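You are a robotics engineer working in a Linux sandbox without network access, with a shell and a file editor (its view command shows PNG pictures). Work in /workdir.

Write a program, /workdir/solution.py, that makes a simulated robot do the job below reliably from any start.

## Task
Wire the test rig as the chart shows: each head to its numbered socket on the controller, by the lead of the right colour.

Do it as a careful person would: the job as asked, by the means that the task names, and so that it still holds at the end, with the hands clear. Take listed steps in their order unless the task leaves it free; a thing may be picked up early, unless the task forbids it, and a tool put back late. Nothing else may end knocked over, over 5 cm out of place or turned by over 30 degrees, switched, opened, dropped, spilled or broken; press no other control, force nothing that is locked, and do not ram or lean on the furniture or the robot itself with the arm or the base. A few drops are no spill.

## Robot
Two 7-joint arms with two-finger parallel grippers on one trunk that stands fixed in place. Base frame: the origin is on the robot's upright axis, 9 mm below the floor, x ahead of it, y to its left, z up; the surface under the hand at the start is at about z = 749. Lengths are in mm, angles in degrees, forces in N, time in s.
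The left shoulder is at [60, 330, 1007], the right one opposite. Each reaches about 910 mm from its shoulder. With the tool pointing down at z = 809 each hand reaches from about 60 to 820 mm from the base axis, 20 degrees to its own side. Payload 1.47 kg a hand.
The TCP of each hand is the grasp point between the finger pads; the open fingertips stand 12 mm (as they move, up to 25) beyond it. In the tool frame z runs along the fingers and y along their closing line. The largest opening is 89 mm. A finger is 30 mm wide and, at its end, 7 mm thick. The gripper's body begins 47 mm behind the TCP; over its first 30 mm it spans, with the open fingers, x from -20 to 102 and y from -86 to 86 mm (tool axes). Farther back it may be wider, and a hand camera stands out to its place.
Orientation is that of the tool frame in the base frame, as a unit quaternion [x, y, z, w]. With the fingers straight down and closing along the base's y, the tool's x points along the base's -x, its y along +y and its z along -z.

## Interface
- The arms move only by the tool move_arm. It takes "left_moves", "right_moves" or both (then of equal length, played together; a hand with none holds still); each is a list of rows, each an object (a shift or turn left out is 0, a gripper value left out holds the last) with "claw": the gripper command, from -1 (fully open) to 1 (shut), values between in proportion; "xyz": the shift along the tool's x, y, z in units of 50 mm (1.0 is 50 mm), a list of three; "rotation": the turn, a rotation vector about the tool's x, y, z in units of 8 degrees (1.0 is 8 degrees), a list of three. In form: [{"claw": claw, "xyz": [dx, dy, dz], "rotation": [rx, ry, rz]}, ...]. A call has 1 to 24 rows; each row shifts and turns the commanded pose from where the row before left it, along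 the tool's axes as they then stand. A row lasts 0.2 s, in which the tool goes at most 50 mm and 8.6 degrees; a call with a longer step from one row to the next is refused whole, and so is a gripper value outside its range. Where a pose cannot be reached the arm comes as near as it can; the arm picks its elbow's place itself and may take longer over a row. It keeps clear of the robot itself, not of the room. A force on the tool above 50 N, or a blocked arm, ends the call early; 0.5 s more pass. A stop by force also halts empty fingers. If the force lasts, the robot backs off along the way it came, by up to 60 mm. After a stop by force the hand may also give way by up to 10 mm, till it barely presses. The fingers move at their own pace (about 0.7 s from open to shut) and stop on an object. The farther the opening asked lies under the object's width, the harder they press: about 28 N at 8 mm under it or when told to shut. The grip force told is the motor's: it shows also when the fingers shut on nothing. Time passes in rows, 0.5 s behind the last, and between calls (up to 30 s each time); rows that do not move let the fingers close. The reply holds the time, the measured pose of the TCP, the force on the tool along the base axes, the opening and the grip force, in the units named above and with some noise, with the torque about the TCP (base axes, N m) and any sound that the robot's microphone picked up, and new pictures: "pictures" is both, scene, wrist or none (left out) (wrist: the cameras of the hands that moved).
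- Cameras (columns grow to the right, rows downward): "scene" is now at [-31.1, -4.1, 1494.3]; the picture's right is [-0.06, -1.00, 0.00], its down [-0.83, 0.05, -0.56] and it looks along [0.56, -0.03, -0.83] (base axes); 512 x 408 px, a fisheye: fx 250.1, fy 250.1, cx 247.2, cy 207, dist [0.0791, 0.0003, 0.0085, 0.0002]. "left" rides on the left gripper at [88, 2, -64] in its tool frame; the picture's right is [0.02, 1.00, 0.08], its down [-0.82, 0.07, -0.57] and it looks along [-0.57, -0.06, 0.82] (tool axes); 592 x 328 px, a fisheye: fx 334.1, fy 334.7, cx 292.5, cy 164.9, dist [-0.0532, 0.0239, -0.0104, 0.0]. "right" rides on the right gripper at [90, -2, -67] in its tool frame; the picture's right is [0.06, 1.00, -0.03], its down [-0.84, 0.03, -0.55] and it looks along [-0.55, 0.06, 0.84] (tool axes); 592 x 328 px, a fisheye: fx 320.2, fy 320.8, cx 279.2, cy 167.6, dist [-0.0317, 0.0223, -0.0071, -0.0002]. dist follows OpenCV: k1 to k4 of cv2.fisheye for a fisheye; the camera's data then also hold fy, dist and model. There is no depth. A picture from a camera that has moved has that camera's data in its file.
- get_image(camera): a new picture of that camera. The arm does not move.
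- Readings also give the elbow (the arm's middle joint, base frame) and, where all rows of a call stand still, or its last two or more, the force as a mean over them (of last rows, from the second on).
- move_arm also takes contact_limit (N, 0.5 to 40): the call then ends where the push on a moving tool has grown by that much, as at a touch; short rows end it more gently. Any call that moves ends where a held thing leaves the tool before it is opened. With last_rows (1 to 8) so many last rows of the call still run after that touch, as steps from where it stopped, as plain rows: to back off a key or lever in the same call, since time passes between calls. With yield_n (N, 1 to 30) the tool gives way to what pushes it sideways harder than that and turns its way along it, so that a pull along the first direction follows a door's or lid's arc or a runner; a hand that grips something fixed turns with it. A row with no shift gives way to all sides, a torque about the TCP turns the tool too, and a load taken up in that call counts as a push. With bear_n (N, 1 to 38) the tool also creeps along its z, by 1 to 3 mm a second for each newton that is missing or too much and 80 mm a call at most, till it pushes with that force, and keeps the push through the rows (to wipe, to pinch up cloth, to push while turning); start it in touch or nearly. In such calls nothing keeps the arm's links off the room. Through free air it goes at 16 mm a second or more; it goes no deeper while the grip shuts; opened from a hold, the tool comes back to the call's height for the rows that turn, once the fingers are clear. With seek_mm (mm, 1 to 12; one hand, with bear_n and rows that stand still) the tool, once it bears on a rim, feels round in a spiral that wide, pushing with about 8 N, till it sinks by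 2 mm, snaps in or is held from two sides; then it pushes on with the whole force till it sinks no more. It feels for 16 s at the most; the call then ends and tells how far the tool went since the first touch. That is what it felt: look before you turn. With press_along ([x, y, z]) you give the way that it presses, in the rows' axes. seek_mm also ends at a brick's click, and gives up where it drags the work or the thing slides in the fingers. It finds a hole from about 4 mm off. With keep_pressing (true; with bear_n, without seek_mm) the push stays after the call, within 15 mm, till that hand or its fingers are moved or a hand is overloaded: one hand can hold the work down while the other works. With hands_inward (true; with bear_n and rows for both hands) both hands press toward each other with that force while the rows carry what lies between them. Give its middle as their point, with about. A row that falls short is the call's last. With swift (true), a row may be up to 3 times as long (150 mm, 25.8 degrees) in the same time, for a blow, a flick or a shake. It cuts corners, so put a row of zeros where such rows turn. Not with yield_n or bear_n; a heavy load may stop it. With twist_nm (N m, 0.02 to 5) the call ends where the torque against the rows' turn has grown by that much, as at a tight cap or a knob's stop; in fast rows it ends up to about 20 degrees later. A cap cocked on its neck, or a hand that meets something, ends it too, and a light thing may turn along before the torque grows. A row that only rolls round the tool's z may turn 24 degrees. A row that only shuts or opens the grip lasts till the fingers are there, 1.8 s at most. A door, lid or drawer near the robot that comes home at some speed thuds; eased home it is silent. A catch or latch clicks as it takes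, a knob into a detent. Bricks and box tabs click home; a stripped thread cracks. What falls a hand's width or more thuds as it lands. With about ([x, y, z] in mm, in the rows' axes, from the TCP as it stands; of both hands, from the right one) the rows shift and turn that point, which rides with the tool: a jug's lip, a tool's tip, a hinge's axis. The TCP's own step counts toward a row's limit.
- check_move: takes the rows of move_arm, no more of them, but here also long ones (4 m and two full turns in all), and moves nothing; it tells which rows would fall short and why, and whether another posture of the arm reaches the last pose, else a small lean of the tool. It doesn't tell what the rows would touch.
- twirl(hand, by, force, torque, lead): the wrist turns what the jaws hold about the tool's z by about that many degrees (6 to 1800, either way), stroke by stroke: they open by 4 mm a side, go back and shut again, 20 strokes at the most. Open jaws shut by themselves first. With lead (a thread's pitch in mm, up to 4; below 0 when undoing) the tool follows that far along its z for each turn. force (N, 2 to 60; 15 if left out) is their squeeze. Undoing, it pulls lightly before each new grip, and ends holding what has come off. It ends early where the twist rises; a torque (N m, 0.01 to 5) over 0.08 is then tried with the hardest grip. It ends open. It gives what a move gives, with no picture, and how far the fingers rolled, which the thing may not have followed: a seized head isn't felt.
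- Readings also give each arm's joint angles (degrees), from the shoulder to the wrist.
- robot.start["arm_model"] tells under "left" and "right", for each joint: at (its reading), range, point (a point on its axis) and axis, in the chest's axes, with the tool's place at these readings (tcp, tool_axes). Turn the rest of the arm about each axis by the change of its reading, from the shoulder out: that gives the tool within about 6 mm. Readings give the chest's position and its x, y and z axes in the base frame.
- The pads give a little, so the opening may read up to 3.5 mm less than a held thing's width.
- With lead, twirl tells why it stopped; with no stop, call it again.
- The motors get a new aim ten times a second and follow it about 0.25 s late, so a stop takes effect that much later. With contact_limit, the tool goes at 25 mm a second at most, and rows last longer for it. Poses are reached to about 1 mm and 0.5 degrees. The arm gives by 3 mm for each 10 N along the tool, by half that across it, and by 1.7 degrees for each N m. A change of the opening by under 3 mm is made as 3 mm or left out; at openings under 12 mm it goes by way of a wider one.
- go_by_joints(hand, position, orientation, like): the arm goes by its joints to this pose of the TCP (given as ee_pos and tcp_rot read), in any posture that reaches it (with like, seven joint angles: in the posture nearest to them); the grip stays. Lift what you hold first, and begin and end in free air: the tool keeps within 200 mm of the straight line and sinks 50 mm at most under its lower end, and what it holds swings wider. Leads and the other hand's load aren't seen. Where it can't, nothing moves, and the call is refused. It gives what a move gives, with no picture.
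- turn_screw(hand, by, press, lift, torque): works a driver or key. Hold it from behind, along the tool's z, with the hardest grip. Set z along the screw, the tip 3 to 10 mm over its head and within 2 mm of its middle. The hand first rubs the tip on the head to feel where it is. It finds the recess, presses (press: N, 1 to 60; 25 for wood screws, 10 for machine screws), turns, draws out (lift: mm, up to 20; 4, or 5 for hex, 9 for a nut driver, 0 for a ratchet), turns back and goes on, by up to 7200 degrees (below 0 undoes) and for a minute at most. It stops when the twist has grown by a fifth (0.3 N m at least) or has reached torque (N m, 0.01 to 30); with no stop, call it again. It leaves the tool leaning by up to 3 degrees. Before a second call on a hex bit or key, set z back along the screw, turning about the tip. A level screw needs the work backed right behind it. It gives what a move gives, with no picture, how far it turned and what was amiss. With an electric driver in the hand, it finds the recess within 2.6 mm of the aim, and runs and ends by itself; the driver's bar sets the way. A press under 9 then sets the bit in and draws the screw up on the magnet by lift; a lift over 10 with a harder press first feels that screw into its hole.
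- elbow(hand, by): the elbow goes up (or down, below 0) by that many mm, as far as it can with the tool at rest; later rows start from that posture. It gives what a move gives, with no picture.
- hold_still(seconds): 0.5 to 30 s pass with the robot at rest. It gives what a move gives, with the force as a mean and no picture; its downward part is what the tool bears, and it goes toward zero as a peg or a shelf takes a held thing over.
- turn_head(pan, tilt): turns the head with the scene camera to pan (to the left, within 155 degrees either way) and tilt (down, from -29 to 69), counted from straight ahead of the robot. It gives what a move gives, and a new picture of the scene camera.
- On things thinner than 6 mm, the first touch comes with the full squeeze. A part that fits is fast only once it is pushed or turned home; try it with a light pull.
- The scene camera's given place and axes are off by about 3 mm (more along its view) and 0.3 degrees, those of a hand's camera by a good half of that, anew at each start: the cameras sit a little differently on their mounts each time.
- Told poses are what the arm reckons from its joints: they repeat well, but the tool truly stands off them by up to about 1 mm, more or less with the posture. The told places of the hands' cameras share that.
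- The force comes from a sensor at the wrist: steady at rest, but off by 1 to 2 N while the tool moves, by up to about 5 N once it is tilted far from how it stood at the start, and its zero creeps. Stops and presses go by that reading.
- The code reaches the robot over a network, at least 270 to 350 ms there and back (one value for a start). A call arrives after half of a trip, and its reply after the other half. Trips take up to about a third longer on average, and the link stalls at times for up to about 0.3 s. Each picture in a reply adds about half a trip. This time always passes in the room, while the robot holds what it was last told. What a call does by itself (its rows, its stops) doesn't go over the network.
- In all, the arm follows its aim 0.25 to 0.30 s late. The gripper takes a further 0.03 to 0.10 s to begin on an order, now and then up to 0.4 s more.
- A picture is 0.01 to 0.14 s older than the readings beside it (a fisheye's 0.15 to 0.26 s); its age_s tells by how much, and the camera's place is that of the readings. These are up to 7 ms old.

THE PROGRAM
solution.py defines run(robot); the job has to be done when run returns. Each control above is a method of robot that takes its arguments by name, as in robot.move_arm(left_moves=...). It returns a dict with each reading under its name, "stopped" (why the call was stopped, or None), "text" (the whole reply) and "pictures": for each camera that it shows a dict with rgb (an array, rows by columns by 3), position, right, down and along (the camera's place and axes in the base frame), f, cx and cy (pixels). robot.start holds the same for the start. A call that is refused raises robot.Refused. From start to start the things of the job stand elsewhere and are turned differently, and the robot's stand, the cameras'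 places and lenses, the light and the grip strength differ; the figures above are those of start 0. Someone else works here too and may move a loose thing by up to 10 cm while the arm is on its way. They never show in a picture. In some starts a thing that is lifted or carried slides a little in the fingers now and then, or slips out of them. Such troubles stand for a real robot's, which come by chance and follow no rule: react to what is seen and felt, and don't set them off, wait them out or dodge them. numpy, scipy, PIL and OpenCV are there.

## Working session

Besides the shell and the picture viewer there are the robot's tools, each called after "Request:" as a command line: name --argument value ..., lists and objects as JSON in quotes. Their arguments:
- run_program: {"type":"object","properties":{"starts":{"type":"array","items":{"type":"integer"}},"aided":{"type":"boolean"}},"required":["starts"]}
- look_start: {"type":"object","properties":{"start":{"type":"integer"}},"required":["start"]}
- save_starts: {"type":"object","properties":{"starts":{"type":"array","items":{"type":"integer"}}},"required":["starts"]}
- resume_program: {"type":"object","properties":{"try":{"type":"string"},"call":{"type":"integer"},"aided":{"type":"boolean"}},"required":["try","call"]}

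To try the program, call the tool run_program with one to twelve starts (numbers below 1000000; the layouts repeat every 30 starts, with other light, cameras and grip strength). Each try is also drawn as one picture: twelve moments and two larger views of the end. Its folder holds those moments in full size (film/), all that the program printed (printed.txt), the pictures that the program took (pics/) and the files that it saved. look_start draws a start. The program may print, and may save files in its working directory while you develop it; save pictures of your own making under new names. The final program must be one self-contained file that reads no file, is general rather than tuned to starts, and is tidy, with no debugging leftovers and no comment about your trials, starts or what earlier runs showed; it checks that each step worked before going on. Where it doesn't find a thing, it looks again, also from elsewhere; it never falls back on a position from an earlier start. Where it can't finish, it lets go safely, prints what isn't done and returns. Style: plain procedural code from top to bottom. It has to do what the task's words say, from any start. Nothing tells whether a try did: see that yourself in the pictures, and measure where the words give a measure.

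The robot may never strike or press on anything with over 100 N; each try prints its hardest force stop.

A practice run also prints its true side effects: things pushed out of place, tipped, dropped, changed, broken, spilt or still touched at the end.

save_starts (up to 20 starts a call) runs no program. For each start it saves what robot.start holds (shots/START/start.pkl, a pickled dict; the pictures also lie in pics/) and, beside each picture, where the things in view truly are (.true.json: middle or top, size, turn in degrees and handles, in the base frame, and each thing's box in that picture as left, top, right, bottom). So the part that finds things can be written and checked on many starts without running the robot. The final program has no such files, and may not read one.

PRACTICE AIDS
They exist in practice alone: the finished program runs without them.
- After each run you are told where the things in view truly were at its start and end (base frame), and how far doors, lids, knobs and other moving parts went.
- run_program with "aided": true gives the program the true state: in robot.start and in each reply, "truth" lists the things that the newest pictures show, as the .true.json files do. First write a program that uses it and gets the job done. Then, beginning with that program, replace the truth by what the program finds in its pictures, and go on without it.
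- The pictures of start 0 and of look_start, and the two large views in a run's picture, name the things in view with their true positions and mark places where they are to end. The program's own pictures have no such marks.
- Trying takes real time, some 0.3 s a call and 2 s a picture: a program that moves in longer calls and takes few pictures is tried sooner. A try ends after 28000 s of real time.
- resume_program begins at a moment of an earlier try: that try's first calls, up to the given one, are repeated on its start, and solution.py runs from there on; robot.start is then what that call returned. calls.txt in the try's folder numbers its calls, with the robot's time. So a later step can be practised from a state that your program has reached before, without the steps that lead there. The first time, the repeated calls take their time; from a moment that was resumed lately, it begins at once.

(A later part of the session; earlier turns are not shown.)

Request:
run_program --starts '[0,3,5,10,15,16,26,28]' --aided true

```text
start 0: the program ran to its end; ended at 84 s after 28 calls; force stops 0; side effects: none; picture: runs/008_start0/film.png
truly, at the start (base frame, mm): blue lead middle [502.0, -119.0, 752.0]; blue plug middle [575.0, 196.0, 756.0], turned 166.0 degrees; blue plug middle [387.0, -391.0, 756.0], turned -70.0 degrees; red lead middle [408.0, 73.0, 752.0]; red plug middle [379.0, 374.0, 756.0], turned -132.0 degrees; red plug middle [335.0, -227.0, 756.0], turned 169.0 degrees; green lead middle [520.0, -33.0, 753.0]; green plug middle [574.0, 269.0, 756.0], turned 159.0 degrees; green plug middle [552.0, -353.0, 756.0], turned 0.0 degrees; yellow lead middle [494.0, -15.0, 753.0]; yellow plug middle [493.0, 271.0, 756.0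], turned -62.0 degrees; yellow plug middle [526.0, -327.0, 756.0], turned -33.0 degrees; white lead middle [342.0, -52.0, 753.0]; white plug middle [330.0, 262.0, 756.0], turned -161.0 degrees; white plug middle [354.0, -370.0, 756.0], turned 3.0 degrees
truly, at the end (base frame, mm): blue lead middle [498.0, -105.0, 762.0]; blue plug middle [570.0, 198.0, 756.0], turned -14.0 degrees; blue plug middle [555.0, -292.0, 810.0], turned 85.0 degrees; red lead middle [446.0, 30.0, 766.0]; red plug middle [568.0, 74.0, 843.0], turned 98.0 degrees; red plug middle [339.0, -228.0, 756.0], turned -17.0 degrees; green lead middle [520.0, -33.0, 753.0]; green plug middle [574.0, 269.0, 756.0], turned 159.0 degrees; green plug middle [552.0, -353.0, 756.0], turned 0.0 degrees; yellow lead middle [494.0, -15.0, 753.0]; yellow plug middle [493.0, 271.0, 756.0], turned -62.0 degrees; yellow plug middle [526.0, -327.0, 756.0], turned -34.0 degrees; white lead middle [344.0, -52.0, 753.0]; white plug middle [330.0, 262.0, 756.0], turned -161.0 degrees; white plug middle [354.0, -370.0, 756.0], turned 3.0 degrees
.4 tilt 91
socket 4 pose err [ 1.5  0.  -1.7] hole [-0.  -0.2  0. ]
near 37.0 left [549.6  75.4 864. ] F [0.3, -0.2, -0.3] open 13.2 J [  36.   20.   -8.  109.    2.   48. -155.] []
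seek 44.6 left [562.8  74.1 864.5] F [-0.6, -0.1, 0.4] open 13.2 J [  34.   25.   -7.  101.    1.   56. -155.] ['the left tool went since the first touch: [6.6, -1.1, 1.3]', 'heard: snap', 'stopped in row 4 (left hand): it sank and bears again, or is held from two sides; the commanded pose is now the measured one']
      inhand [-5.3 -0.9 21.4] dyaw 10.9 tilt 87
   rel [-11.5  -0.5  -0.4]
open 46.2 left [563.7  73.7 864.5] F [-0.1, -0.2, 0.0] open 26.4 J [  34.   25.   -7.  101.    1.   56. -155.] []
after 47.8 left [563.   74.  924.3] F [0.3, -0.2, 0.0] open 26.4 J [  34.   18.   -7.  102.    1.   58. -155.] []
      inhand [-0.9  0.1 81.4] dyaw 9.8 tilt 88
===== right blue [ 387. -391.  756.] 200.0
hover 56.9 right [ 360.3 -400.5  829.6] F [0.1, 0.0, 0.4] open 26.1 J [ 14. -17. -28. 157. -14.  41. -22.] []
      inhand [32.   0.3 72.1] dyaw 0.2 tilt 90
touch 60.2 right [ 393.7 -388.7  774.3] F [-0.3, -0.2, 1.8] open 26.1 J [ 19.   1. -28. 154.  -3.  28. -27.] ["stopped in row 1 (right hand): the force on the tool changed by as much as was asked; the commanded pose now lies on the row's line, as far along as the tool got"]
grip 62.1 right [ 393.9 -388.9  774.8] F [0.6, -0.2, 0.4] open 13.2 J [ 18.   1. -28. 154.  -2.  28. -28.] []
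      inhand [-6.6  0.6 19.2] dyaw 1.2 tilt 90
front 69.9 right [ 519.3 -289.   828.4] F [0.4, -0.1, 0.0] open 13.5 J [  22.    9.  -17.  132.    4.   36. -175.] []
      inhand [-7.7  0.4 19.8] dyaw 1.3 tilt 90
socket 4 pose err [-0.4  0.6 -0. ] hole [-0.  -1.  -0.2]
near 71.5 right [ 533.7 -290.7  828.2] F [0.3, 0.1, -0.6] open 13.5 J [  16.   11.  -12.  129.    4.   37. -176.] []
seek 77.6 right [ 547.8 -291.2  829. ] F [-0.5, 0.1, -0.1] open 13.2 J [  15.   15.  -11.  122.    3.   43. -175.] ['the right tool went since the first touch: [8.4, 0.1, 0.7]', 'heard: snap', 'stopped in row 4 (right hand): it sank and bears again, or is held from two sides; the commanded pose is now the measured one']
      inhand [-7.4 -0.3 18.9] dyaw -3.6 tilt 89
   rel [-12.2   0.5  -0.8]
open 79.2 right [ 547.8 -291.2  829. ] F [0.5, 0.2, -0.1] open 26.1 J [  16.   15.  -11.  122.    3.   43. -175.] []
after 80.8 right [ 547.3 -291.2  888.7] F [0.3, 0.1, -0.1] open 26.4 J [  15.    7.  -11.  123.    2.   47. -174.] []
      inhand [-3.5 -0.7 79. ] dyaw -2.5 tilt 89

start 3: the program ran to its end; ended at 74 s after 26 calls; force stops 0; side effects: none; picture: runs/008_start3/film.png
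truly, at the start (base frame, mm): blue lead middle [629.0, -32.0, 742.0]; blue plug middle [600.0, 270.0, 746.0], turned -109.0 degrees; blue plug middle [703.0, -311.0, 745.0], turned 60.0 degrees; red lead middle [422.0, 123.0, 741.0]; red plug middle [398.0, 433.0, 745.0], turned -161.0 degrees; red plug middle [458.0, -194.0, 745.0], turned -172.0 degrees; green lead middle [586.0, 15.0, 742.0]; green plug middle [586.0, 320.0, 745.0], turned 153.0 degrees; green plug middle [630.0, -298.0, 745.0], turned 18.0 degrees; yellow lead middle [525.0, 193.0, 744.0]; yellow plug middle [560.0, 494.0, 745.0], turned -60.0 degrees; yellow plug middle [488.0, -122.0, 745.0], turned -178.0 degrees; white lead middle [579.0, 45.0, 743.0]; white plug middle [507.0, 341.0, 745.0], turned -179.0 degrees; white plug middle [579.0, -260.0, 745.0], turned 7.0 degrees
truly, at the end (base frame, mm): blue lead middle [629.0, -32.0, 742.0]; blue plug middle [600.0, 270.0, 746.0], turned -109.0 degrees; blue plug middle [703.0, -311.0, 745.0], turned 60.0 degrees; red lead middle [497.0, -19.0, 772.0]; red plug middle [620.0, 158.0, 833.0], turned 99.0 degrees; red plug middle [653.0, -206.0, 801.0], turned -77.0 degrees; green lead middle [586.0, 15.0, 742.0]; green plug middle [586.0, 320.0, 745.0], turned 153.0 degrees; green plug middle [630.0, -298.0, 745.0], turned 18.0 degrees; yellow lead middle [525.0, 193.0, 744.0]; yellow plug middle [560.0, 494.0, 745.0], turned -60.0 degrees; yellow plug middle [488.0, -122.0, 745.0], turned -178.0 degrees; white lead middle [579.0, 45.0, 743.0]; white plug middle [507.0, 341.0, 745.0], turned -179.0 degrees; white plug middle [579.0, -260.0, 745.0], turned 7.0 degrees
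   inhand [-5.6  0.3 21. ] dyaw -2.1 tilt 90
socket 4 pose err [-0.2  0.5 -0. ] hole None
near 34.1 left [600.5 156.3 853.2] F [-0.4, -0.7, -0.4] open 13.7 J [  40.   26.  -24.  105.   12.   49. -165.] []
seek 38.0 left [614.8 157.  854.3] F [-2.0, 0.2, 0.2] open 13.7 J [  37.   30.  -23.   98.   12.   55. -165.] ['the left tool went since the first touch: [8.1, 0.5, 1.2]', 'heard: snap', 'stopped in row 4 (left hand): it sank and bears again, or is held from two sides; the commanded pose is now the measured one']
      inhand [-5.3 -0.  20.3] dyaw 8.7 tilt 88
   rel [-12.3  -0.2  -0.6]
open 39.6 left [614.8 157.  854.2] F [-0.3, -0.2, -0.4] open 26.3 J [  37.   30.  -23.   98.   12.   55. -165.] []
after 41.3 left [615.3 157.4 914. ] F [0.1, -0.2, -0.4] open 26.3 J [  38.   24.  -24.   98.   10.   58. -164.] []
      inhand [-0.6  0.  80.1] dyaw 7.8 tilt 89
===== right red [ 458. -194.  745.] -82.0
hover 48.7 right [ 461.4 -221.9  818.4] F [0.1, 0.0, 0.3] open 25.9 J [ 33.   5. -17. 139.  -2.  37. -80.] []
      inhand [32.5 -4.1 71.9] dyaw -3.1 tilt 90
touch 52.1 right [ 457.  -186.9  764.1] F [-0.4, 0.3, 1.1] open 25.9 J [ 35.  14. -13. 139.   1.  28. -77.] ["stopped in row 1 (right hand): the force on the tool changed by as much as was asked; the commanded pose now lies on the row's line, as far along as the tool got"]
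grip 54.0 right [ 457.1 -186.8  765.3] F [0.0, 0.0, 0.5] open 13.7 J [ 35.  14. -13. 139.   0.  28. -77.] []
      inhand [-6.2 -0.2 20.7] dyaw 0.1 tilt 90
front 59.2 right [ 620.1 -209.3  820.6] F [0.2, 0.3, 0.1] open 14.1 J [  19.   28.   -8.  106.    4.   44. -175.] []
      inhand [-5.9 -0.2 19.9] dyaw 0.2 tilt 90
socket 4 pose err [-0.2 -0.4 -0.5] hole [ 0.1 -0.7 -0.2]
near 60.9 right [ 634.6 -209.4  820.7] F [0.2, 0.4, 0.2] open 14.1 J [  16.   30.   -5.  102.    3.   45. -175.] []
seek 68.0 right [ 648.9 -206.9  822.2] F [-1.7, -0.2, 0.6] open 13.7 J [  14.   37.   -4.   88.    3.   59. -176.] ['the right tool went since the first touch: [8.1, 1.2, 2.6]', 'stopped in row 4 (right hand): it sank and bears again, or is held from two sides; the commanded pose is now the measured one']
      inhand [-5.8  0.4 20.8] dyaw 11.7 tilt 85
   rel [-12.7   0.2  -1.3]
open 69.6 right [ 649.2 -206.7  821.7] F [0.0, 0.0, 0.3] open 26.3 J [  14.   38.   -4.   88.    3.   59. -176.] []
after 71.3 right [ 648.8 -207.4  882. ] F [0.1, 0.4, 0.3] open 26.3 J [  15.   28.   -4.   95.    2.   55. -174.] []
      inhand [-0.1  1.  81.1] dyaw 7.7 tilt 87

start 5: the program ran to its end; ended at 89 s after 27 calls; force stops 0; side effects: none; picture: runs/008_start5/film.png
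truly, at the start (base frame, mm): blue lead middle [424.0, 133.0, 734.0]; blue plug middle [337.0, 445.0, 738.0], turned 13.0 degrees; blue plug middle [414.0, -184.0, 738.0], turned -24.0 degrees; red lead middle [248.0, 160.0, 734.0]; red plug middle [265.0, 470.0, 737.0], turned -24.0 degrees; red plug middle [277.0, -127.0, 738.0], turned -112.0 degrees; green lead middle [498.0, 43.0, 734.0]; green plug middle [494.0, 364.0, 737.0], turned -178.0 degrees; green plug middle [531.0, -233.0, 738.0], turned 61.0 degrees; yellow lead middle [338.0, 35.0, 734.0]; yellow plug middle [300.0, 355.0, 737.0], turned 3.0 degrees; yellow plug middle [373.0, -267.0, 737.0], turned -133.0 degrees; white lead middle [446.0, 241.0, 734.0]; white plug middle [391.0, 555.0, 737.0], turned -7.0 degrees; white plug middle [502.0, -77.0, 737.0], turned -161.0 degrees; thumb nut middle [343.0, 758.0, 737.0], turned -54.0 degrees
truly, at the end (base frame, mm): blue lead middle [420.0, 176.0, 744.0]; blue plug middle [364.0, 443.0, 738.0], turned 6.0 degrees; blue plug middle [513.0, 50.0, 789.0], turned 84.0 degrees; red lead middle [248.0, 160.0, 734.0]; red plug middle [265.0, 470.0, 737.0], turned -24.0 degrees; red plug middle [277.0, -127.0, 738.0], turned -112.0 degrees; green lead middle [498.0, 43.0, 734.0]; green plug middle [494.0, 364.0, 737.0], turned -178.0 degrees; green plug middle [531.0, -233.0, 738.0], turned 61.0 degrees; yellow lead middle [338.0, 35.0, 734.0]; yellow plug middle [300.0, 355.0, 737.0], turned 3.0 degrees; yellow plug middle [373.0, -267.0, 737.0], turned -133.0 degrees; white lead middle [446.0, 241.0, 734.0]; white plug middle [391.0, 555.0, 737.0], turned -7.0 degrees; white plug middle [503.0, -77.0, 738.0], turned -161.0 degrees
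493.4  211.8 1017.1] F [0.1, 0.2, 0.1] open 25.9 J [-121. -106.   34.  110.   92.  145.  142.] []
      inhand [161.9 237.4 272.4] dyaw -79.3 tilt 90
socket 4 pose err [-1.4 -1.3 -1. ] hole [ 0.  -0.2  1.5]
near 29.8 left [ 509.1  213.6 1019.6] F [0.0, 0.1, 0.0] open 25.9 J [-122. -104.   35.  107.   93.  144.  144.] []
seek 52.2 left [ 554.3  211.1 1017.2] F [-7.9, 1.2, 1.2] open 25.9 J [-120.  -97.   44.  100.   94.  134.  149.] ['the left tool went since the first touch: [1.6, -4.2, -2.3]']
      inhand [225.1 250.8 257.5] dyaw -80.0 tilt 90
   rel [-43.3  -4.4   2.4]
open 53.6 left [ 554.3  211.1 1017.2] F [-7.9, 1.1, 1.2] open 25.9 J [-120.  -97.   44.  100.   94.  134.  149.] []
after 55.2 left [ 553.1  209.  1071.2] F [-19.6, -1.1, -10.3] open 25.9 J [-124.  -89.   40.   90.   91.  137.  150.] []
      inhand [223.7 245.  321.4] dyaw -79.9 tilt 90
===== right blue [ 414. -184.  738.] 246.0
hover 62.2 right [ 400.7 -209.7  811.8] F [0.2, 0.2, 0.0] open 25.9 J [ 21.  -2.  -1. 148.  -4.  36. -43.] []
      inhand [32.9  1.8 72.1] dyaw 0.1 tilt 90
touch 65.5 right [ 417.4 -177.3  757. ] F [-0.4, -0.2, 1.6] open 25.9 J [ 23.  11.   1. 144.  -4.  27. -39.] ["stopped in row 1 (right hand): the force on the tool changed by as much as was asked; the commanded pose now lies on the row's line, as far along as the tool got"]
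grip 67.7 right [ 417.3 -177.4  757.8] F [0.1, 0.1, 0.0] open 12.9 J [ 23.  11.   0. 144.  -5.  27. -38.] []
      inhand [-6.3 -0.4 20.2] dyaw 0.1 tilt 90
front 74.5 right [478.   49.  809.8] F [0.1, 0.4, -0.1] open 12.9 J [  31.   28.   12.  107.  -12.   43. -132.] []
      inhand [-5.9 -1.3 20.1] dyaw -0.8 tilt 90
socket 0 pose err [-0.8  0.5  0.3] hole [-0.   0.7 -0.8]
near 76.0 right [492.9  49.3 808.2] F [0.0, 0.3, 0.0] open 12.9 J [  31.   30.   12.  104.  -12.   44. -134.] []
seek 82.7 right [507.1  51.  810.1] F [-1.1, 0.7, -0.1] open 12.9 J [  29.   34.   14.   96.  -10.   52. -136.] ['the right tool went since the first touch: [8.6, 0.7, 2.1]', 'heard: snap', 'stopped in row 4 (right hand): it sank and bears again, or is held from two sides; the commanded pose is now the measured one']
      inhand [-6.2 -0.9 21. ] dyaw -9.9 tilt 88
   rel [-12.4   0.3  -1.3]
open 84.3 right [507.1  51.  810.1] F [0.0, 0.5, 0.0] open 25.9 J [  29.   34.   14.   96.  -10.   52. -136.] []
after 85.9 right [508.   50.7 870. ] F [0.1, 0.3, 0.1] open 25.9 J [  29.   27.   14.   98.  -10.   53. -135.] []
      inhand [-0.9 -1.  81.1] dyaw -8.9 tilt 88

start 10: the program ran to its end; ended at 94 s after 27 calls; force stops 0; side effects: none; picture: runs/008_start10/film.png
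truly, at the start (base frame, mm): blue lead middle [603.0, 25.0, 742.0]; blue plug middle [605.0, 319.0, 743.0], turned -126.0 degrees; blue plug middle [582.0, -280.0, 743.0], turned -35.0 degrees; red lead middle [404.0, 159.0, 739.0]; red plug middle [353.0, 469.0, 743.0], turned -169.0 degrees; red plug middle [383.0, -150.0, 743.0], turned -178.0 degrees; green lead middle [569.0, 97.0, 739.0]; green plug middle [587.0, 401.0, 743.0], turned 174.0 degrees; green plug middle [601.0, -216.0, 743.0], turned -4.0 degrees; yellow lead middle [470.0, 252.0, 740.0]; yellow plug middle [496.0, 543.0, 743.0], turned 29.0 degrees; yellow plug middle [461.0, -53.0, 744.0], turned -143.0 degrees; white lead middle [494.0, 162.0, 739.0]; white plug middle [453.0, 478.0, 743.0], turned -140.0 degrees; white plug middle [498.0, -165.0, 743.0], turned -10.0 degrees
truly, at the end (base frame, mm): blue lead middle [603.0, 24.0, 741.0]; blue plug middle [605.0, 319.0, 743.0], turned -126.0 degrees; blue plug middle [582.0, -280.0, 743.0], turned -35.0 degrees; red lead middle [404.0, 159.0, 739.0]; red plug middle [353.0, 469.0, 743.0], turned -169.0 degrees; red plug middle [383.0, -150.0, 743.0], turned -178.0 degrees; green lead middle [569.0, 97.0, 739.0]; green plug middle [587.0, 401.0, 743.0], turned 174.0 degrees; green plug middle [601.0, -216.0, 743.0], turned -4.0 degrees; yellow lead middle [470.0, 251.0, 740.0]; yellow plug middle [496.0, 543.0, 743.0], turned 29.0 degrees; yellow plug middle [461.0, -53.0, 745.0], turned -140.0 degrees; white lead middle [517.0, 151.0, 753.0]; white plug middle [620.0, 241.0, 833.0], turned 102.0 degrees; white plug middle [617.0, 83.0, 743.0], turned 135.0 degrees
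3] dyaw 1.0 tilt 90
front 35.9 left [588.9 239.7 852.1] F [0.0, 0.1, 0.0] open 13.6 J [  26.   19.  -18.  114.    8.   45. -175.] []
      inhand [-6.   0.3 20.5] dyaw 3.0 tilt 90
socket 4 pose err [-0.1 -1.4  0.2] hole None
near 37.5 left [602.8 241.9 852. ] F [-0.1, 0.3, 0.0] open 13.6 J [  25.   22.  -17.  111.    8.   46. -176.] []
seek 43.2 left [614.3 241.3 853.2] F [-0.5, 0.3, -0.3] open 13.6 J [  23.   26.  -15.  103.    8.   53. -176.] ['the left tool went since the first touch: [7.8, -0.3, 1.8]', 'heard: snap', 'stopped in row 4 (left hand): it sank and bears again, or is held from two sides; the commanded pose is now the measured one']
      inhand [-5.9 -0.4 20.1] dyaw 18.7 tilt 86
   rel [-9.3  0.2 -1.3]
open 45.0 left [614.3 241.3 853.2] F [0.0, 0.2, 0.2] open 25.6 J [  23.   26.  -15.  103.    8.   53. -176.] []
after 46.6 left [614.7 240.8 912.7] F [-0.1, 0.1, 0.1] open 25.6 J [  23.   19.  -16.  103.    6.   56. -174.] []
      inhand [-1.3  0.5 79.9] dyaw 16.7 tilt 87
===== right white [ 498. -165.  743.] 260.0
hover 54.9 right [ 493.3 -192.1  816.3] F [-0.2, -0.1, 0.2] open 25.9 J [ 20.  12.  -2. 130.  -3.  40. -59.] []
      inhand [45.  -2.5 71.1] dyaw 3.8 tilt 90
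touch 58.3 right [ 499.2 -158.   762.4] F [-0.3, -0.1, 0.7] open 25.9 J [ 23.  21.  -1. 127.  -4.  33. -54.] ["stopped in row 1 (right hand): the force on the tool changed by as much as was asked; the commanded pose now lies on the row's line, as far along as the tool got"]
grip 60.5 right [ 499.  -157.9  763. ] F [-0.1, 0.1, 0.7] open 14.1 J [ 23.  22.  -1. 126.  -4.  34. -54.] []
      inhand [ 8.5  1.9 19.5] dyaw -1.2 tilt 90
front 66.1 right [585.2  93.9 820.2] F [0.1, -0.1, 0.0] open 13.6 J [  29.   49.   16.   72.  -16.   59. -133.] []
      inhand [ 8.4 -1.9 20.7] dyaw 8.3 tilt 96
socket 0 pose err [-0.5 -0.5  0.8] hole [-0.   0.2  0.8]
near 67.8 right [599.9  94.9 820.1] F [0.0, -0.2, 0.1] open 13.6 J [  30.   52.   16.   65.  -16.   62. -134.] []
seek 86.3 right [618.8  94.7 818.3] F [-5.4, 1.2, 0.4] open 13.6 J [  31.   59.   15.   54.  -17.   69. -136.] ['the right tool went since the first touch: [0.0, -1.2, -1.9]']
      inhand [ 8.7 -1.8 21. ] dyaw 6.0 tilt 95
   rel [-17.1  -0.4   1.9]
open 88.5 right [618.8  94.6 818.3] F [-0.2, -0.2, 0.1] open 25.6 J [  31.   59.   15.   54.  -17.   69. -136.] []
after 90.2 right [622.9  91.3 879.8] F [0.0, 0.1, 0.0] open 25.6 J [  29.   54.   17.   53.  -16.   72. -137.] []
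      inhand [ 14.2  -8.7 136.2] dyaw 44.4 tilt 90

start 15: the program ran to its end; ended at 84 s after 26 calls; force stops 0; side effects: none; picture: runs/008_start15/film.png
truly, at the start (base frame, mm): blue lead middle [377.0, 78.0, 743.0]; blue plug middle [409.0, 393.0, 745.0], turned 177.0 degrees; blue plug middle [383.0, -209.0, 745.0], turned 18.0 degrees; red lead middle [300.0, 190.0, 741.0]; red plug middle [279.0, 489.0, 745.0], turned -26.0 degrees; red plug middle [298.0, -100.0, 745.0], turned -153.0 degrees; green lead middle [459.0, 127.0, 741.0]; green plug middle [458.0, 407.0, 745.0], turned -140.0 degrees; green plug middle [552.0, -149.0, 745.0], turned 14.0 degrees; yellow lead middle [393.0, 162.0, 743.0]; yellow plug middle [348.0, 459.0, 745.0], turned -129.0 degrees; yellow plug middle [472.0, -149.0, 745.0], turned -170.0 degrees; white lead middle [405.0, 211.0, 742.0]; white plug middle [399.0, 540.0, 745.0], turned 1.0 degrees; white plug middle [408.0, -117.0, 745.0], turned 179.0 degrees
truly, at the end (base frame, mm): blue lead middle [377.0, 78.0, 743.0]; blue plug middle [409.0, 393.0, 745.0], turned 177.0 degrees; blue plug middle [383.0, -209.0, 745.0], turned 18.0 degrees; red lead middle [300.0, 190.0, 741.0]; red plug middle [279.0, 489.0, 745.0], turned -26.0 degrees; red plug middle [298.0, -100.0, 745.0], turned -153.0 degrees; green lead middle [459.0, 127.0, 741.0]; green plug middle [458.0, 407.0, 745.0], turned -140.0 degrees; green plug middle [552.0, -149.0, 745.0], turned 14.0 degrees; yellow lead middle [393.0, 162.0, 742.0]; yellow plug middle [348.0, 459.0, 745.0], turned -129.0 degrees; yellow plug middle [471.0, -150.0, 745.0], turned -170.0 degrees; white lead middle [404.0, 225.0, 759.0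]; white plug middle [381.0, 521.0, 745.0], turned 0.0 degrees; white plug middle [522.0, 127.0, 799.0], turned -76.0 degrees
     inhand [ 7.7 -0.1 51.5] dyaw 0.1 tilt 90
front 30.9 left [490.8 277.3 883.4] F [-0.1, 0.0, -0.1] open 0.0 J [-86. -54.  82. 130.  59.  70. 150.] []
      inhand [202.6 226.9 127.7] dyaw 59.6 tilt 90
socket 4 pose err [-0.2  0.4  0.5] hole None
near 32.5 left [504.9 278.  883.2] F [-0.1, 0.0, 0.0] open 0.0 J [-90. -54.  84. 127.  58.  70. 149.] []
seek 50.3 left [509.9 278.8 883.2] F [-8.6, -4.0, -0.3] open 0.0 J [-92. -53.  85. 126.  58.  71. 150.] ['the left tool went since the first touch: [0.1, 0.4, 0.1]']
      inhand [221.4 225.6 129.1] dyaw 60.1 tilt 90
   rel [-3.   0.5 -0.3]
open 52.3 left [509.9 279.1 883.3] F [-0.3, -0.1, -0.3] open 25.9 J [-92. -53.  85. 126.  57.  71. 150.] []
after 54.1 left [511.8 280.8 945.6] F [-0.2, -0.2, -0.2] open 25.9 J [-88. -51.  76. 122.  52.  76. 152.] []
      inhand [229.9 224.3 186.1] dyaw 59.7 tilt 90
===== right white [ 408. -117.  745.] 269.0
hover 61.4 right [ 405.7 -146.2  818.8] F [0.0, -0.5, -0.2] open 25.9 J [ 16.   1.  13. 143.  -5.  38. -56.] []
      inhand [33.1  1.7 72.2] dyaw 0.2 tilt 90
touch 64.8 right [ 408.5 -109.2  764.3] F [-0.1, -1.0, 1.3] open 25.9 J [ 19.  13.  13. 139. -11.  30. -47.] ["stopped in row 1 (right hand): the force on the tool changed by as much as was asked; the commanded pose now lies on the row's line, as far along as the tool got"]
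grip 66.9 right [ 408.6 -109.7  765.6] F [0.2, -0.7, -0.1] open 13.3 J [ 19.  13.  13. 139. -11.  30. -48.] []
      inhand [-6.2 -0.5 21. ] dyaw -0.4 tilt 90
front 72.3 right [489.5 122.5 819.6] F [0.2, -0.9, -0.3] open 13.3 J [  27.   40.   25.   89.  -23.   53. -123.] []
      inhand [-6.4  0.1 21. ] dyaw -1.6 tilt 90
socket 0 pose err [ 0.1 -0.7 -0.6] hole None
near 73.9 right [502.9 124.3 820.2] F [-0.1, -0.5, -0.3] open 13.3 J [  27.   42.   25.   86.  -23.   55. -124.] []
seek 78.1 right [516.  126.5 819.8] F [-0.8, -0.3, -0.2] open 13.3 J [  28.   47.   26.   76.  -21.   62. -128.] ['the right tool went since the first touch: [7.5, 0.7, 0.8]', 'heard: snap', 'stopped in row 4 (right hand): it sank and bears again, or is held from two sides; the commanded pose is now the measured one']
      inhand [-6.3  0.4 20.7] dyaw 10.7 tilt 88
   rel [-10.8   1.4   0.4]
open 79.8 right [516.  126.5 819.7] F [0.2, -0.7, -0.2] open 25.9 J [  28.   47.   25.   77.  -21.   62. -128.] []
after 81.5 right [516.5 126.6 880.3] F [-0.1, -0.5, -0.3] open 25.9 J [  27.   40.   26.   79.  -21.   64. -127.] []
      inhand [-1.4  0.2 81.5] dyaw 10.2 tilt 88

start 16: the program ran to its end; ended at 92 s after 26 calls; force stops 0; side effects: none; picture: runs/008_start16/film.png
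truly, at the start (base frame, mm): blue lead middle [606.0, -14.0, 747.0]; blue plug middle [655.0, 305.0, 751.0], turned 169.0 degrees; blue plug middle [610.0, -335.0, 751.0], turned 11.0 degrees; red lead middle [444.0, 10.0, 744.0]; red plug middle [464.0, 306.0, 751.0], turned -12.0 degrees; red plug middle [473.0, -290.0, 751.0], turned 160.0 degrees; green lead middle [675.0, 169.0, 747.0]; green plug middle [703.0, 486.0, 751.0], turned 169.0 degrees; green plug middle [663.0, -145.0, 751.0], turned 12.0 degrees; yellow lead middle [526.0, 1.0, 748.0]; yellow plug middle [497.0, 279.0, 752.0], turned 178.0 degrees; yellow plug middle [579.0, -276.0, 751.0], turned 175.0 degrees; white lead middle [567.0, 163.0, 748.0]; white plug middle [559.0, 475.0, 751.0], turned -170.0 degrees; white plug middle [541.0, -134.0, 751.0], turned 5.0 degrees
truly, at the end (base frame, mm): blue lead middle [595.0, 61.0, 751.0]; blue plug middle [620.0, 307.0, 752.0], turned 174.0 degrees; blue plug middle [697.0, 36.0, 752.0], turned 83.0 degrees; red lead middle [444.0, 10.0, 744.0]; red plug middle [464.0, 306.0, 751.0], turned -12.0 degrees; red plug middle [473.0, -290.0, 751.0], turned 160.0 degrees; green lead middle [675.0, 169.0, 747.0]; green plug middle [703.0, 486.0, 751.0], turned 169.0 degrees; green plug middle [662.0, -145.0, 752.0], turned 12.0 degrees; yellow lead middle [584.0, 3.0, 767.0]; yellow plug middle [720.0, 174.0, 839.0], turned 95.0 degrees; yellow plug middle [579.0, -279.0, 752.0], turned 169.0 degrees; white lead middle [568.0, 163.0, 748.0]; white plug middle [558.0, 475.0, 752.0], turned -169.0 degrees; white plug middle [539.0, -134.0, 752.0], turned 5.0 degrees
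6.] []
      inhand [-6.   0.1 19.9] dyaw -2.1 tilt 90
front 33.5 left [688.  174.6 857.7] F [0.0, 0.1, -0.4] open 13.6 J [ -13.   45.   38.   80.  -30.   62. -152.] []
      inhand [-7.  -0.3 20.1] dyaw -3.6 tilt 90
socket 4 pose err [ 0.3  0.4 -0.6] hole None
near 35.1 left [701.4 173.4 858.3] F [-0.1, 0.4, -0.2] open 13.6 J [ -11.   48.   38.   75.  -31.   64. -153.] []
seek 49.3 left [714.6 174.5 859.2] F [-0.8, -0.1, -0.8] open 13.6 J [  -8.   54.   37.   63.  -29.   72. -157.] ['the left tool went since the first touch: [9.4, 1.3, 0.9]', 'heard: snap', 'stopped in row 4 (left hand): it sank and bears again, or is held from two sides; the commanded pose is now the measured one']
      inhand [-5.7  0.2 19.1] dyaw 11.9 tilt 89
   rel [-10.9   1.4  -0.9]
open 50.9 left [714.6 174.5 859.3] F [0.0, 0.3, -0.1] open 26.4 J [  -8.   54.   37.   63.  -29.   72. -157.] []
after 52.6 left [714.5 174.6 919.4] F [-0.2, 0.6, -0.2] open 26.4 J [  -8.   47.   38.   64.  -28.   74. -156.] []
      inhand [-1.5  0.  79.6] dyaw 11.5 tilt 89
===== right blue [ 610. -335.  751.] -79.0
hover 58.9 right [ 615.3 -362.7  824. ] F [0.1, -0.1, 0.0] open 26.0 J [  20.   28.  -25.  107.   11.   47. -111.] []
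      inhand [32.1  0.1 71.4] dyaw -0.1 tilt 90
touch 62.2 right [ 609.1 -328.7  771.4] F [-0.1, -0.1, 0.4] open 26.0 J [  21.   32.  -21.  110.   13.   40. -108.] ["stopped in row 1 (right hand): the force on the tool changed by as much as was asked; the commanded pose now lies on the row's line, as far along as the tool got"]
grip 64.2 right [ 608.8 -328.5  772.8] F [-0.7, -0.2, 0.4] open 13.6 J [  21.   32.  -22.  110.   13.   40. -108.] []
      inhand [-5.5  0.  22.1] dyaw 0.4 tilt 90
front 70.1 right [681.6  26.6 829.1] F [-0.2, -0.2, 0.2] open 13.6 J [  32.   60.   -3.   48.    2.   69. -148.] []
      inhand [-4.3 -0.4 21.4] dyaw 2.6 tilt 91
socket 0 pose err [-0.3  0.5  0.3] hole [0.  0.  1.2]
near 71.8 right [695.3  25.4 829.7] F [-0.2, -0.2, -0.3] open 13.6 J [  31.   66.   -3.   37.    2.   74. -148.] []
seek 84.7 right [699.5  24.7 828.8] F [-2.7, -0.2, -0.4] open 13.6 J [  30.   71.   -3.   28.    2.   78. -148.] []
      inhand [-4.5  0.5 21. ] dyaw 2.8 tilt 90
   rel [-1.7 -0.5  1.2]
open 86.7 right [699.8  24.3 828.6] F [-0.2, 0.0, -0.1] open 25.6 J [  30.   73.   -3.   25.    2.   80. -148.] []
after 88.0 right [699.1  24.3 840.1] F [-0.3, -0.2, -0.3] open 25.6 J [  30.   74.   -3.   21.    1.   82. -148.] []
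      inhand [ 7.1 11.3 87.9] dyaw -4.2 tilt 90

start 26: the program ran to its end; ended at 73 s after 27 calls; force stops 0; side effects: none; picture: runs/008_start26/film.png
truly, at the start (base frame, mm): blue lead middle [490.0, 135.0, 742.0]; blue plug middle [451.0, 442.0, 745.0], turned -18.0 degrees; blue plug middle [550.0, -160.0, 745.0], turned -137.0 degrees; red lead middle [381.0, 319.0, 742.0]; red plug middle [311.0, 608.0, 745.0], turned -131.0 degrees; red plug middle [415.0, 33.0, 745.0], turned -4.0 degrees; green lead middle [447.0, 147.0, 744.0]; green plug middle [499.0, 438.0, 745.0], turned 166.0 degrees; green plug middle [439.0, -150.0, 745.0], turned -34.0 degrees; yellow lead middle [342.0, 124.0, 741.0]; yellow plug middle [291.0, 423.0, 745.0], turned -123.0 degrees; yellow plug middle [357.0, -195.0, 745.0], turned 179.0 degrees; white lead middle [414.0, 276.0, 743.0]; white plug middle [391.0, 568.0, 745.0], turned 171.0 degrees; white plug middle [480.0, -27.0, 745.0], turned 10.0 degrees
truly, at the end (base frame, mm): blue lead middle [490.0, 135.0, 742.0]; blue plug middle [451.0, 442.0, 745.0], turned -18.0 degrees; blue plug middle [551.0, -159.0, 746.0], turned -137.0 degrees; red lead middle [380.0, 319.0, 742.0]; red plug middle [311.0, 608.0, 746.0], turned -129.0 degrees; red plug middle [415.0, 33.0, 745.0], turned -4.0 degrees; green lead middle [462.0, 204.0, 753.0]; green plug middle [518.0, 428.0, 745.0], turned 144.0 degrees; green plug middle [545.0, 129.0, 800.0], turned 85.0 degrees; yellow lead middle [342.0, 124.0, 741.0]; yellow plug middle [291.0, 423.0, 745.0], turned -123.0 degrees; yellow plug middle [357.0, -195.0, 745.0], turned 179.0 degrees; white lead middle [438.0, 232.0, 770.0]; white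 plug middle [531.0, 278.0, 834.0], turned 109.0 degrees; white plug middle [464.0, -31.0, 746.0], turned -175.0 degrees
.5 22.5] dyaw 3.1 tilt 89
socket 4 pose err [0.5 0.8 0.2] hole [-0.1  1.   1. ]
near 33.4 left [512.4 277.4 857.6] F [-0.2, 0.1, -0.3] open 13.6 J [-97. -85.  78. 125.  80.  95. 141.] []
seek 37.6 left [526.2 278.9 857.5] F [-0.8, -0.1, -0.6] open 13.6 J [-103.  -82.   79.  118.   77.   97.  142.] ['the left tool went since the first touch: [8.6, 0.8, 0.5]', 'heard: snap', 'stopped in row 4 (left hand): it sank and bears again, or is held from two sides; the commanded pose is now the measured one']
      inhand [-5.5 -1.2 22.3] dyaw 23.8 tilt 85
   rel [-11.4  -0.3  -0.5]
open 39.2 left [526.2 278.9 857.5] F [-0.2, 0.0, -0.1] open 26.4 J [-103.  -82.   79.  118.   77.   97.  142.] []
after 40.9 left [526.4 279.5 917. ] F [-0.2, -0.1, -0.1] open 26.4 J [-101.  -80.   72.  118.   74.   99.  142.] []
      inhand [-0.3 -1.5 83.1] dyaw 17.3 tilt 86
===== right green [ 439. -150.  745.] 236.0
hover 48.6 right [ 422.4 -173.7  818.8] F [-0.2, -0.2, 0.0] open 26.0 J [ 14.   2.  10. 141.  -3.  39. -30.] []
      inhand [32.6  0.3 72.3] dyaw 0.3 tilt 90
touch 51.9 right [ 443.5 -144.3  764.4] F [-0.3, -0.4, 0.8] open 26.0 J [ 16.  16.  10. 136.  -8.  32. -24.] ["stopped in row 1 (right hand): the force on the tool changed by as much as was asked; the commanded pose now lies on the row's line, as far along as the tool got"]
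grip 53.9 right [ 442.7 -144.5  765.6] F [0.0, -0.1, 0.1] open 13.6 J [ 16.  15.  10. 136.  -8.  32. -23.] []
      inhand [-5.5  0.1 20.9] dyaw 0.3 tilt 90
front 61.2 right [511.2 126.1 821.4] F [-0.1, 0.0, -0.2] open 13.6 J [  26.   44.   28.   84.  -25.   56. -125.] []
      inhand [-5.6 -0.7 20.7] dyaw -0.0 tilt 90
socket 0 pose err [-0.2  0.8  0.2] hole [-0.1  1.  -0.5]
near 62.9 right [525.  127.4 820.5] F [0.1, -0.2, 0.0] open 13.6 J [  26.   46.   27.   80.  -26.   58. -126.] []
seek 67.1 right [539.4 129.4 821.1] F [-1.0, -0.6, 0.0] open 13.6 J [  28.   53.   27.   67.  -24.   68. -129.] ['the right tool went since the first touch: [7.3, 1.2, 1.2]', 'heard: snap', 'stopped in row 4 (right hand): it sank and bears again, or is held from two sides; the commanded pose is now the measured one']
      inhand [-6.  -0.2 21. ] dyaw -9.5 tilt 88
   rel [-12.2   0.8  -0.4]
open 68.7 right [539.4 129.4 821.1] F [0.1, -0.1, 0.2] open 25.6 J [  28.   53.   27.   67.  -24.   68. -129.] []
after 70.4 right [539.6 129.8 880.6] F [-0.2, -0.3, -0.2] open 25.6 J [  26.   45.   28.   72.  -24.   67. -128.] []
      inhand [-1.  -1.2 80.8] dyaw -9.7 tilt 88

start 28: the program ran to its end; ended at 83 s after 26 calls; force stops 0; side effects: none; picture: runs/008_start28/film.png
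truly, at the start (base frame, mm): blue lead middle [549.0, -111.0, 734.0]; blue plug middle [525.0, 205.0, 738.0], turned -8.0 degrees; blue plug middle [544.0, -410.0, 738.0], turned -44.0 degrees; red lead middle [384.0, 74.0, 734.0]; red plug middle [377.0, 373.0, 738.0], turned 18.0 degrees; red plug middle [332.0, -220.0, 738.0], turned -7.0 degrees; green lead middle [512.0, -28.0, 734.0]; green plug middle [578.0, 272.0, 738.0], turned -177.0 degrees; green plug middle [528.0, -335.0, 738.0], turned -148.0 degrees; yellow lead middle [439.0, -137.0, 734.0]; yellow plug middle [429.0, 187.0, 738.0], turned -17.0 degrees; yellow plug middle [468.0, -460.0, 738.0], turned -162.0 degrees; white lead middle [470.0, 22.0, 734.0]; white plug middle [492.0, 350.0, 738.0], turned 176.0 degrees; white plug middle [449.0, -306.0, 738.0], turned -4.0 degrees
truly, at the end (base frame, mm): blue lead middle [549.0, -111.0, 734.0]; blue plug middle [525.0, 205.0, 738.0], turned -8.0 degrees; blue plug middle [544.0, -410.0, 738.0], turned -44.0 degrees; red lead middle [420.0, 28.0, 751.0]; red plug middle [593.0, 72.0, 827.0], turned -98.0 degrees; red plug middle [332.0, -220.0, 738.0], turned -8.0 degrees; green lead middle [512.0, -28.0, 734.0]; green plug middle [578.0, 272.0, 738.0], turned -177.0 degrees; green plug middle [528.0, -335.0, 738.0], turned -147.0 degrees; yellow lead middle [490.0, -146.0, 756.0]; yellow plug middle [430.0, 147.0, 738.0], turned -1.0 degrees; yellow plug middle [554.0, -357.0, 738.0], turned 150.0 degrees; white lead middle [480.0, -31.0, 750.0]; white plug middle [486.0, 295.0, 738.0], turned -2.0 degrees; white plug middle [577.0, -294.0, 796.0], turned -50.0 degrees
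20. ] dyaw 18.5 tilt 93
socket 4 pose err [ 0.8  1.  -0.1] hole [-0.  -0.2 -0.5]
near 34.5 left [574.7  73.6 847.4] F [0.2, -0.3, -0.1] open 13.6 J [  57.   31.  -35.  103.   21.   51. -169.] []
seek 43.6 left [587.7  72.9 846.8] F [-2.2, 0.1, 0.0] open 13.6 J [  50.   36.  -31.   92.   22.   61. -171.] ['the left tool went since the first touch: [9.7, 0.2, 1.0]', 'heard: snap', 'stopped in row 4 (left hand): it sank and bears again, or is held from two sides; the commanded pose is now the measured one']
      inhand [-6.5 -0.4 19.5] dyaw -5.7 tilt 89
   rel [-11.7   0.2   0.4]
open 45.5 left [587.7  72.9 846.8] F [-0.1, -0.1, 0.0] open 26.2 J [  50.   36.  -31.   92.   22.   61. -171.] []
after 47.2 left [588.7  73.1 906.7] F [0.0, -0.3, 0.1] open 26.2 J [  54.   27.  -34.   96.   16.   59. -166.] []
      inhand [-0.8 -0.5 79.8] dyaw -6.2 tilt 89
===== right white [ 449. -306.  738.] 266.0
hover 53.9 right [ 446.9 -334.6  811.2] F [-0.4, 0.1, 0.1] open 25.9 J [ 37.   1. -36. 145.  -5.  34. -82.] []
      inhand [32.6 -0.  71.6] dyaw -0.0 tilt 90
touch 57.3 right [ 449.9 -298.3  756.7] F [0.0, -0.2, 0.4] open 25.9 J [ 40.  13. -32. 145.   9.  25. -86.] ["stopped in row 1 (right hand): the force on the tool changed by as much as was asked; the commanded pose now lies on the row's line, as far along as the tool got"]
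grip 64.0 right [ 449.7 -299.   757.3] F [-0.5, 0.0, -0.3] open 15.7 J [ 40.  13. -32. 145.   9.  25. -86.] []
      inhand [-6.1 -1.2 19.6] dyaw -0.0 tilt 90
front 69.5 right [ 548.6 -293.6  812.5] F [-0.2, -0.1, -0.1] open 15.7 J [  11.   15.   -7.  126.    3.   35. -175.] []
      inhand [-6.5 -1.2 18.9] dyaw 0.1 tilt 90
socket 4 pose err [ 0.4 -0.5 -0.1] hole [0.  0.2 0. ]
near 71.2 right [ 561.9 -292.8  813.5] F [-0.6, -0.1, 0.0] open 15.7 J [  11.   17.   -6.  123.    3.   37. -176.] []
seek 76.7 right [ 570.6 -293.3  810.8] F [-2.1, -0.1, 0.6] open 13.6 J [   8.   22.   -4.  116.    3.   45. -176.] ['the right tool went since the first touch: [5.6, 0.6, 0.5]', 'stopped in row 4 (right hand): it sank and bears again, or is held from two sides; the commanded pose is now the measured one']
      inhand [-6.9 -0.6 13.6] dyaw 46.7 tilt 78
   rel [-6.4  0.3  1.8]
open 78.4 right [ 570.6 -293.3  810.8] F [-0.3, 0.1, 0.4] open 26.2 J [   8.   22.   -4.  116.    3.   45. -176.] []
after 80.1 right [ 571.  -293.3  870.7] F [-0.2, -0.1, -0.3] open 26.2 J [   8.   13.   -4.  119.    1.   46. -174.] []
      inhand [-2.1 -0.7 74.9] dyaw 42.2 tilt 80
```

```bash
cd /workdir; cut -c1-420 runs/008_start0/printed.txt
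```

```text
{'left': array([ 2.6,  1. , -0.6]), 'right': array([-1. ,  2.6,  1.9])}
14.0 {'left': {'centre': array([586.2, 194.3, 843.7]), 'heading': -1.8632127479566936, 'pitch': 60.053068496720535}, 'right': {'centre': array([ 571.1, -185.1,  809.7]), 'heading': -2.2573079860621843, 'pitch': 53.18212257815713}}
over 17.0 left [ 429.2  309.1 1091.9] F [0.2, -0.1, 0.2] open 0.0 J [  46.  -22.  -34.  113.  -10.   90. -158.] []
over 17.0 right [ 407.4 -289.1 1092.2] F [0.8, 0.0, 0.2] open 0.0 J [  58.  -29.  -40.  115.  -15.   92. -144.] []
===== left red [379. 374. 756.] 138.0
hover 22.5 left [356.9 394.4 830.5] F [0.0, -0.2, 0.5] open 26.1 J [ 10. -18. -22. 159. -14.  41. -42.] []
      inhand [34.3  0.2 72.6] dyaw 0.2 tilt 90
touch 25.8 left [384.7 369.8 774.9] F [-1.4, 0.7, 3.4] open 26.1 J [ 15.  -2. -21. 156.  -6.  28. -42.] ["stopped in row 1 (left hand): the force on the tool changed by as much as was asked; the commanded pose now lies on the row's line, as far along as the tool got"]
grip 27.9 left [384.  369.4 776.4] F [0.1, -0.3, 0.5] open 13.2 J [ 15.  -2. -22. 157.  -6.  27. -44.] []
      inhand [-5.9 -0.  20.7] dyaw -0.7 tilt 90
front 35.3 left [536.8  75.8 862.4] F [0.3, -0.3, 0.0] open 13.5 J [  36.   19.   -8.  112.    2.   47. -154.] []
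      inhand [-5.2 -0.7 20.7] dyaw -2.4 tilt 91
socket 4 pose err [ 1.5  0.  -1.7] hole [-0.  -0.2  0. ]
near 37.0 left [549.6  75.4 864. ] F [0.3, -0.2, -0.3] open 13.2 J [  36.   20.   -8.  109.    2.   48. -155.] []
seek 44.6 left [562.8  74.1 864.5] F [-0.6, -0.1, 0.4] open 13.2 J [  34.   25.   -7.  101.    1.   56. -155.] ['the left tool went since the first touch: [6.6, -1.1, 1.3]', 'heard: snap', 'stopped in row 4 (left hand): it sank and bears again, or is held from two sides; the commanded pose is now the measured one']
      inhand [-5.3 -0.9 21.4] dyaw 10.9 tilt 87
   rel [-11.5  -0.5  -0.4]
open 46.2 left [563.7  73.7 864.5] F [-0.1, -0.2, 0.0] open 26.4 J [  34.   25.   -7.  101.    1.   56. -155.] []
after 47.8 left [563.   74.  924.3] F [0.3, -0.2, 0.0] open 26.4 J [  34.   18.   -7.  102.    1.   58. -155.] []
      inhand [-0.9  0.1 81.4] dyaw 9.8 tilt 88
===== right blue [ 387. -391.  756.] 200.0
hover 56.9 right [ 360.3 -400.5  829.6] F [0.1, 0.0, 0.4] open 26.1 J [ 14. -17. -28. 157. -14.  41. -22.] []
      inhand [32.   0.3 72.1] dyaw 0.2 tilt 90
touch 60.2 right [ 393.7 -388.7  774.3] F [-0.3, -0.2, 1.8] open 26.1 J [ 19.   1. -28. 154.  -3.  28. -27.] ["stopped in row 1 (right hand): the force on the tool changed by as much as was asked; the commanded pose now lies on the row's line, as far along as the tool got"]
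grip 62.1 right [ 393.9 -388.9  774.8] F [0.6, -0.2, 0.4] open 13.2 J [ 18.   1. -28. 154.  -2.  28. -28.] []
      inhand [-6.6  0.6 19.2] dyaw 1.2 tilt 90
front 69.9 right [ 519.3 -289.   828.4] F [0.4, -0.1, 0.0] open 13.5 J [  22.    9.  -17.  132.    4.   36. -175.] []
      inhand [-7.7  0.4 19.8] dyaw 1.3 tilt 90
socket 4 pose err [-0.4  0.6 -0. ] hole [-0.  -1.  -0.2]
near 71.5 right [ 533.7 -290.7  828.2] F [0.3, 0.1, -0.6] open 13.5 J [  16.   11.  -12.  129.    4.   37. -176.] []
seek 77.6 right [ 547.8 -291.2  829. ] F [-0.5, 0.1, -0.1] open 13.2 J [  15.   15.  -11.  122.    3.   43. -175.] ['the right tool went since the first touch: [8.4, 0.1, 0.7]', 'heard: snap', 'stopped in row 4 (right hand): it sank and bears again, or is held from two sides; the commanded pose is now the measured one']
      inhand [-7.4 -0.3 18.9] dyaw -3.6 tilt 89
   rel [-12.2   0.5  -0.8]
open 79.2 right [ 547.8 -291.2  829. ] F [0.5, 0.2, -0.1] open 26.1 J [  16.   15.  -11.  122.    3.   43. -175.] []
after 80.8 right [ 547.3 -291.2  888.7] F [0.3, 0.1, -0.1] open 26.4 J [  15.    7.  -11.  123.    2.   47. -174.] []
      inhand [-3.5 -0.7 79. ] dyaw -2.5 tilt 89
```

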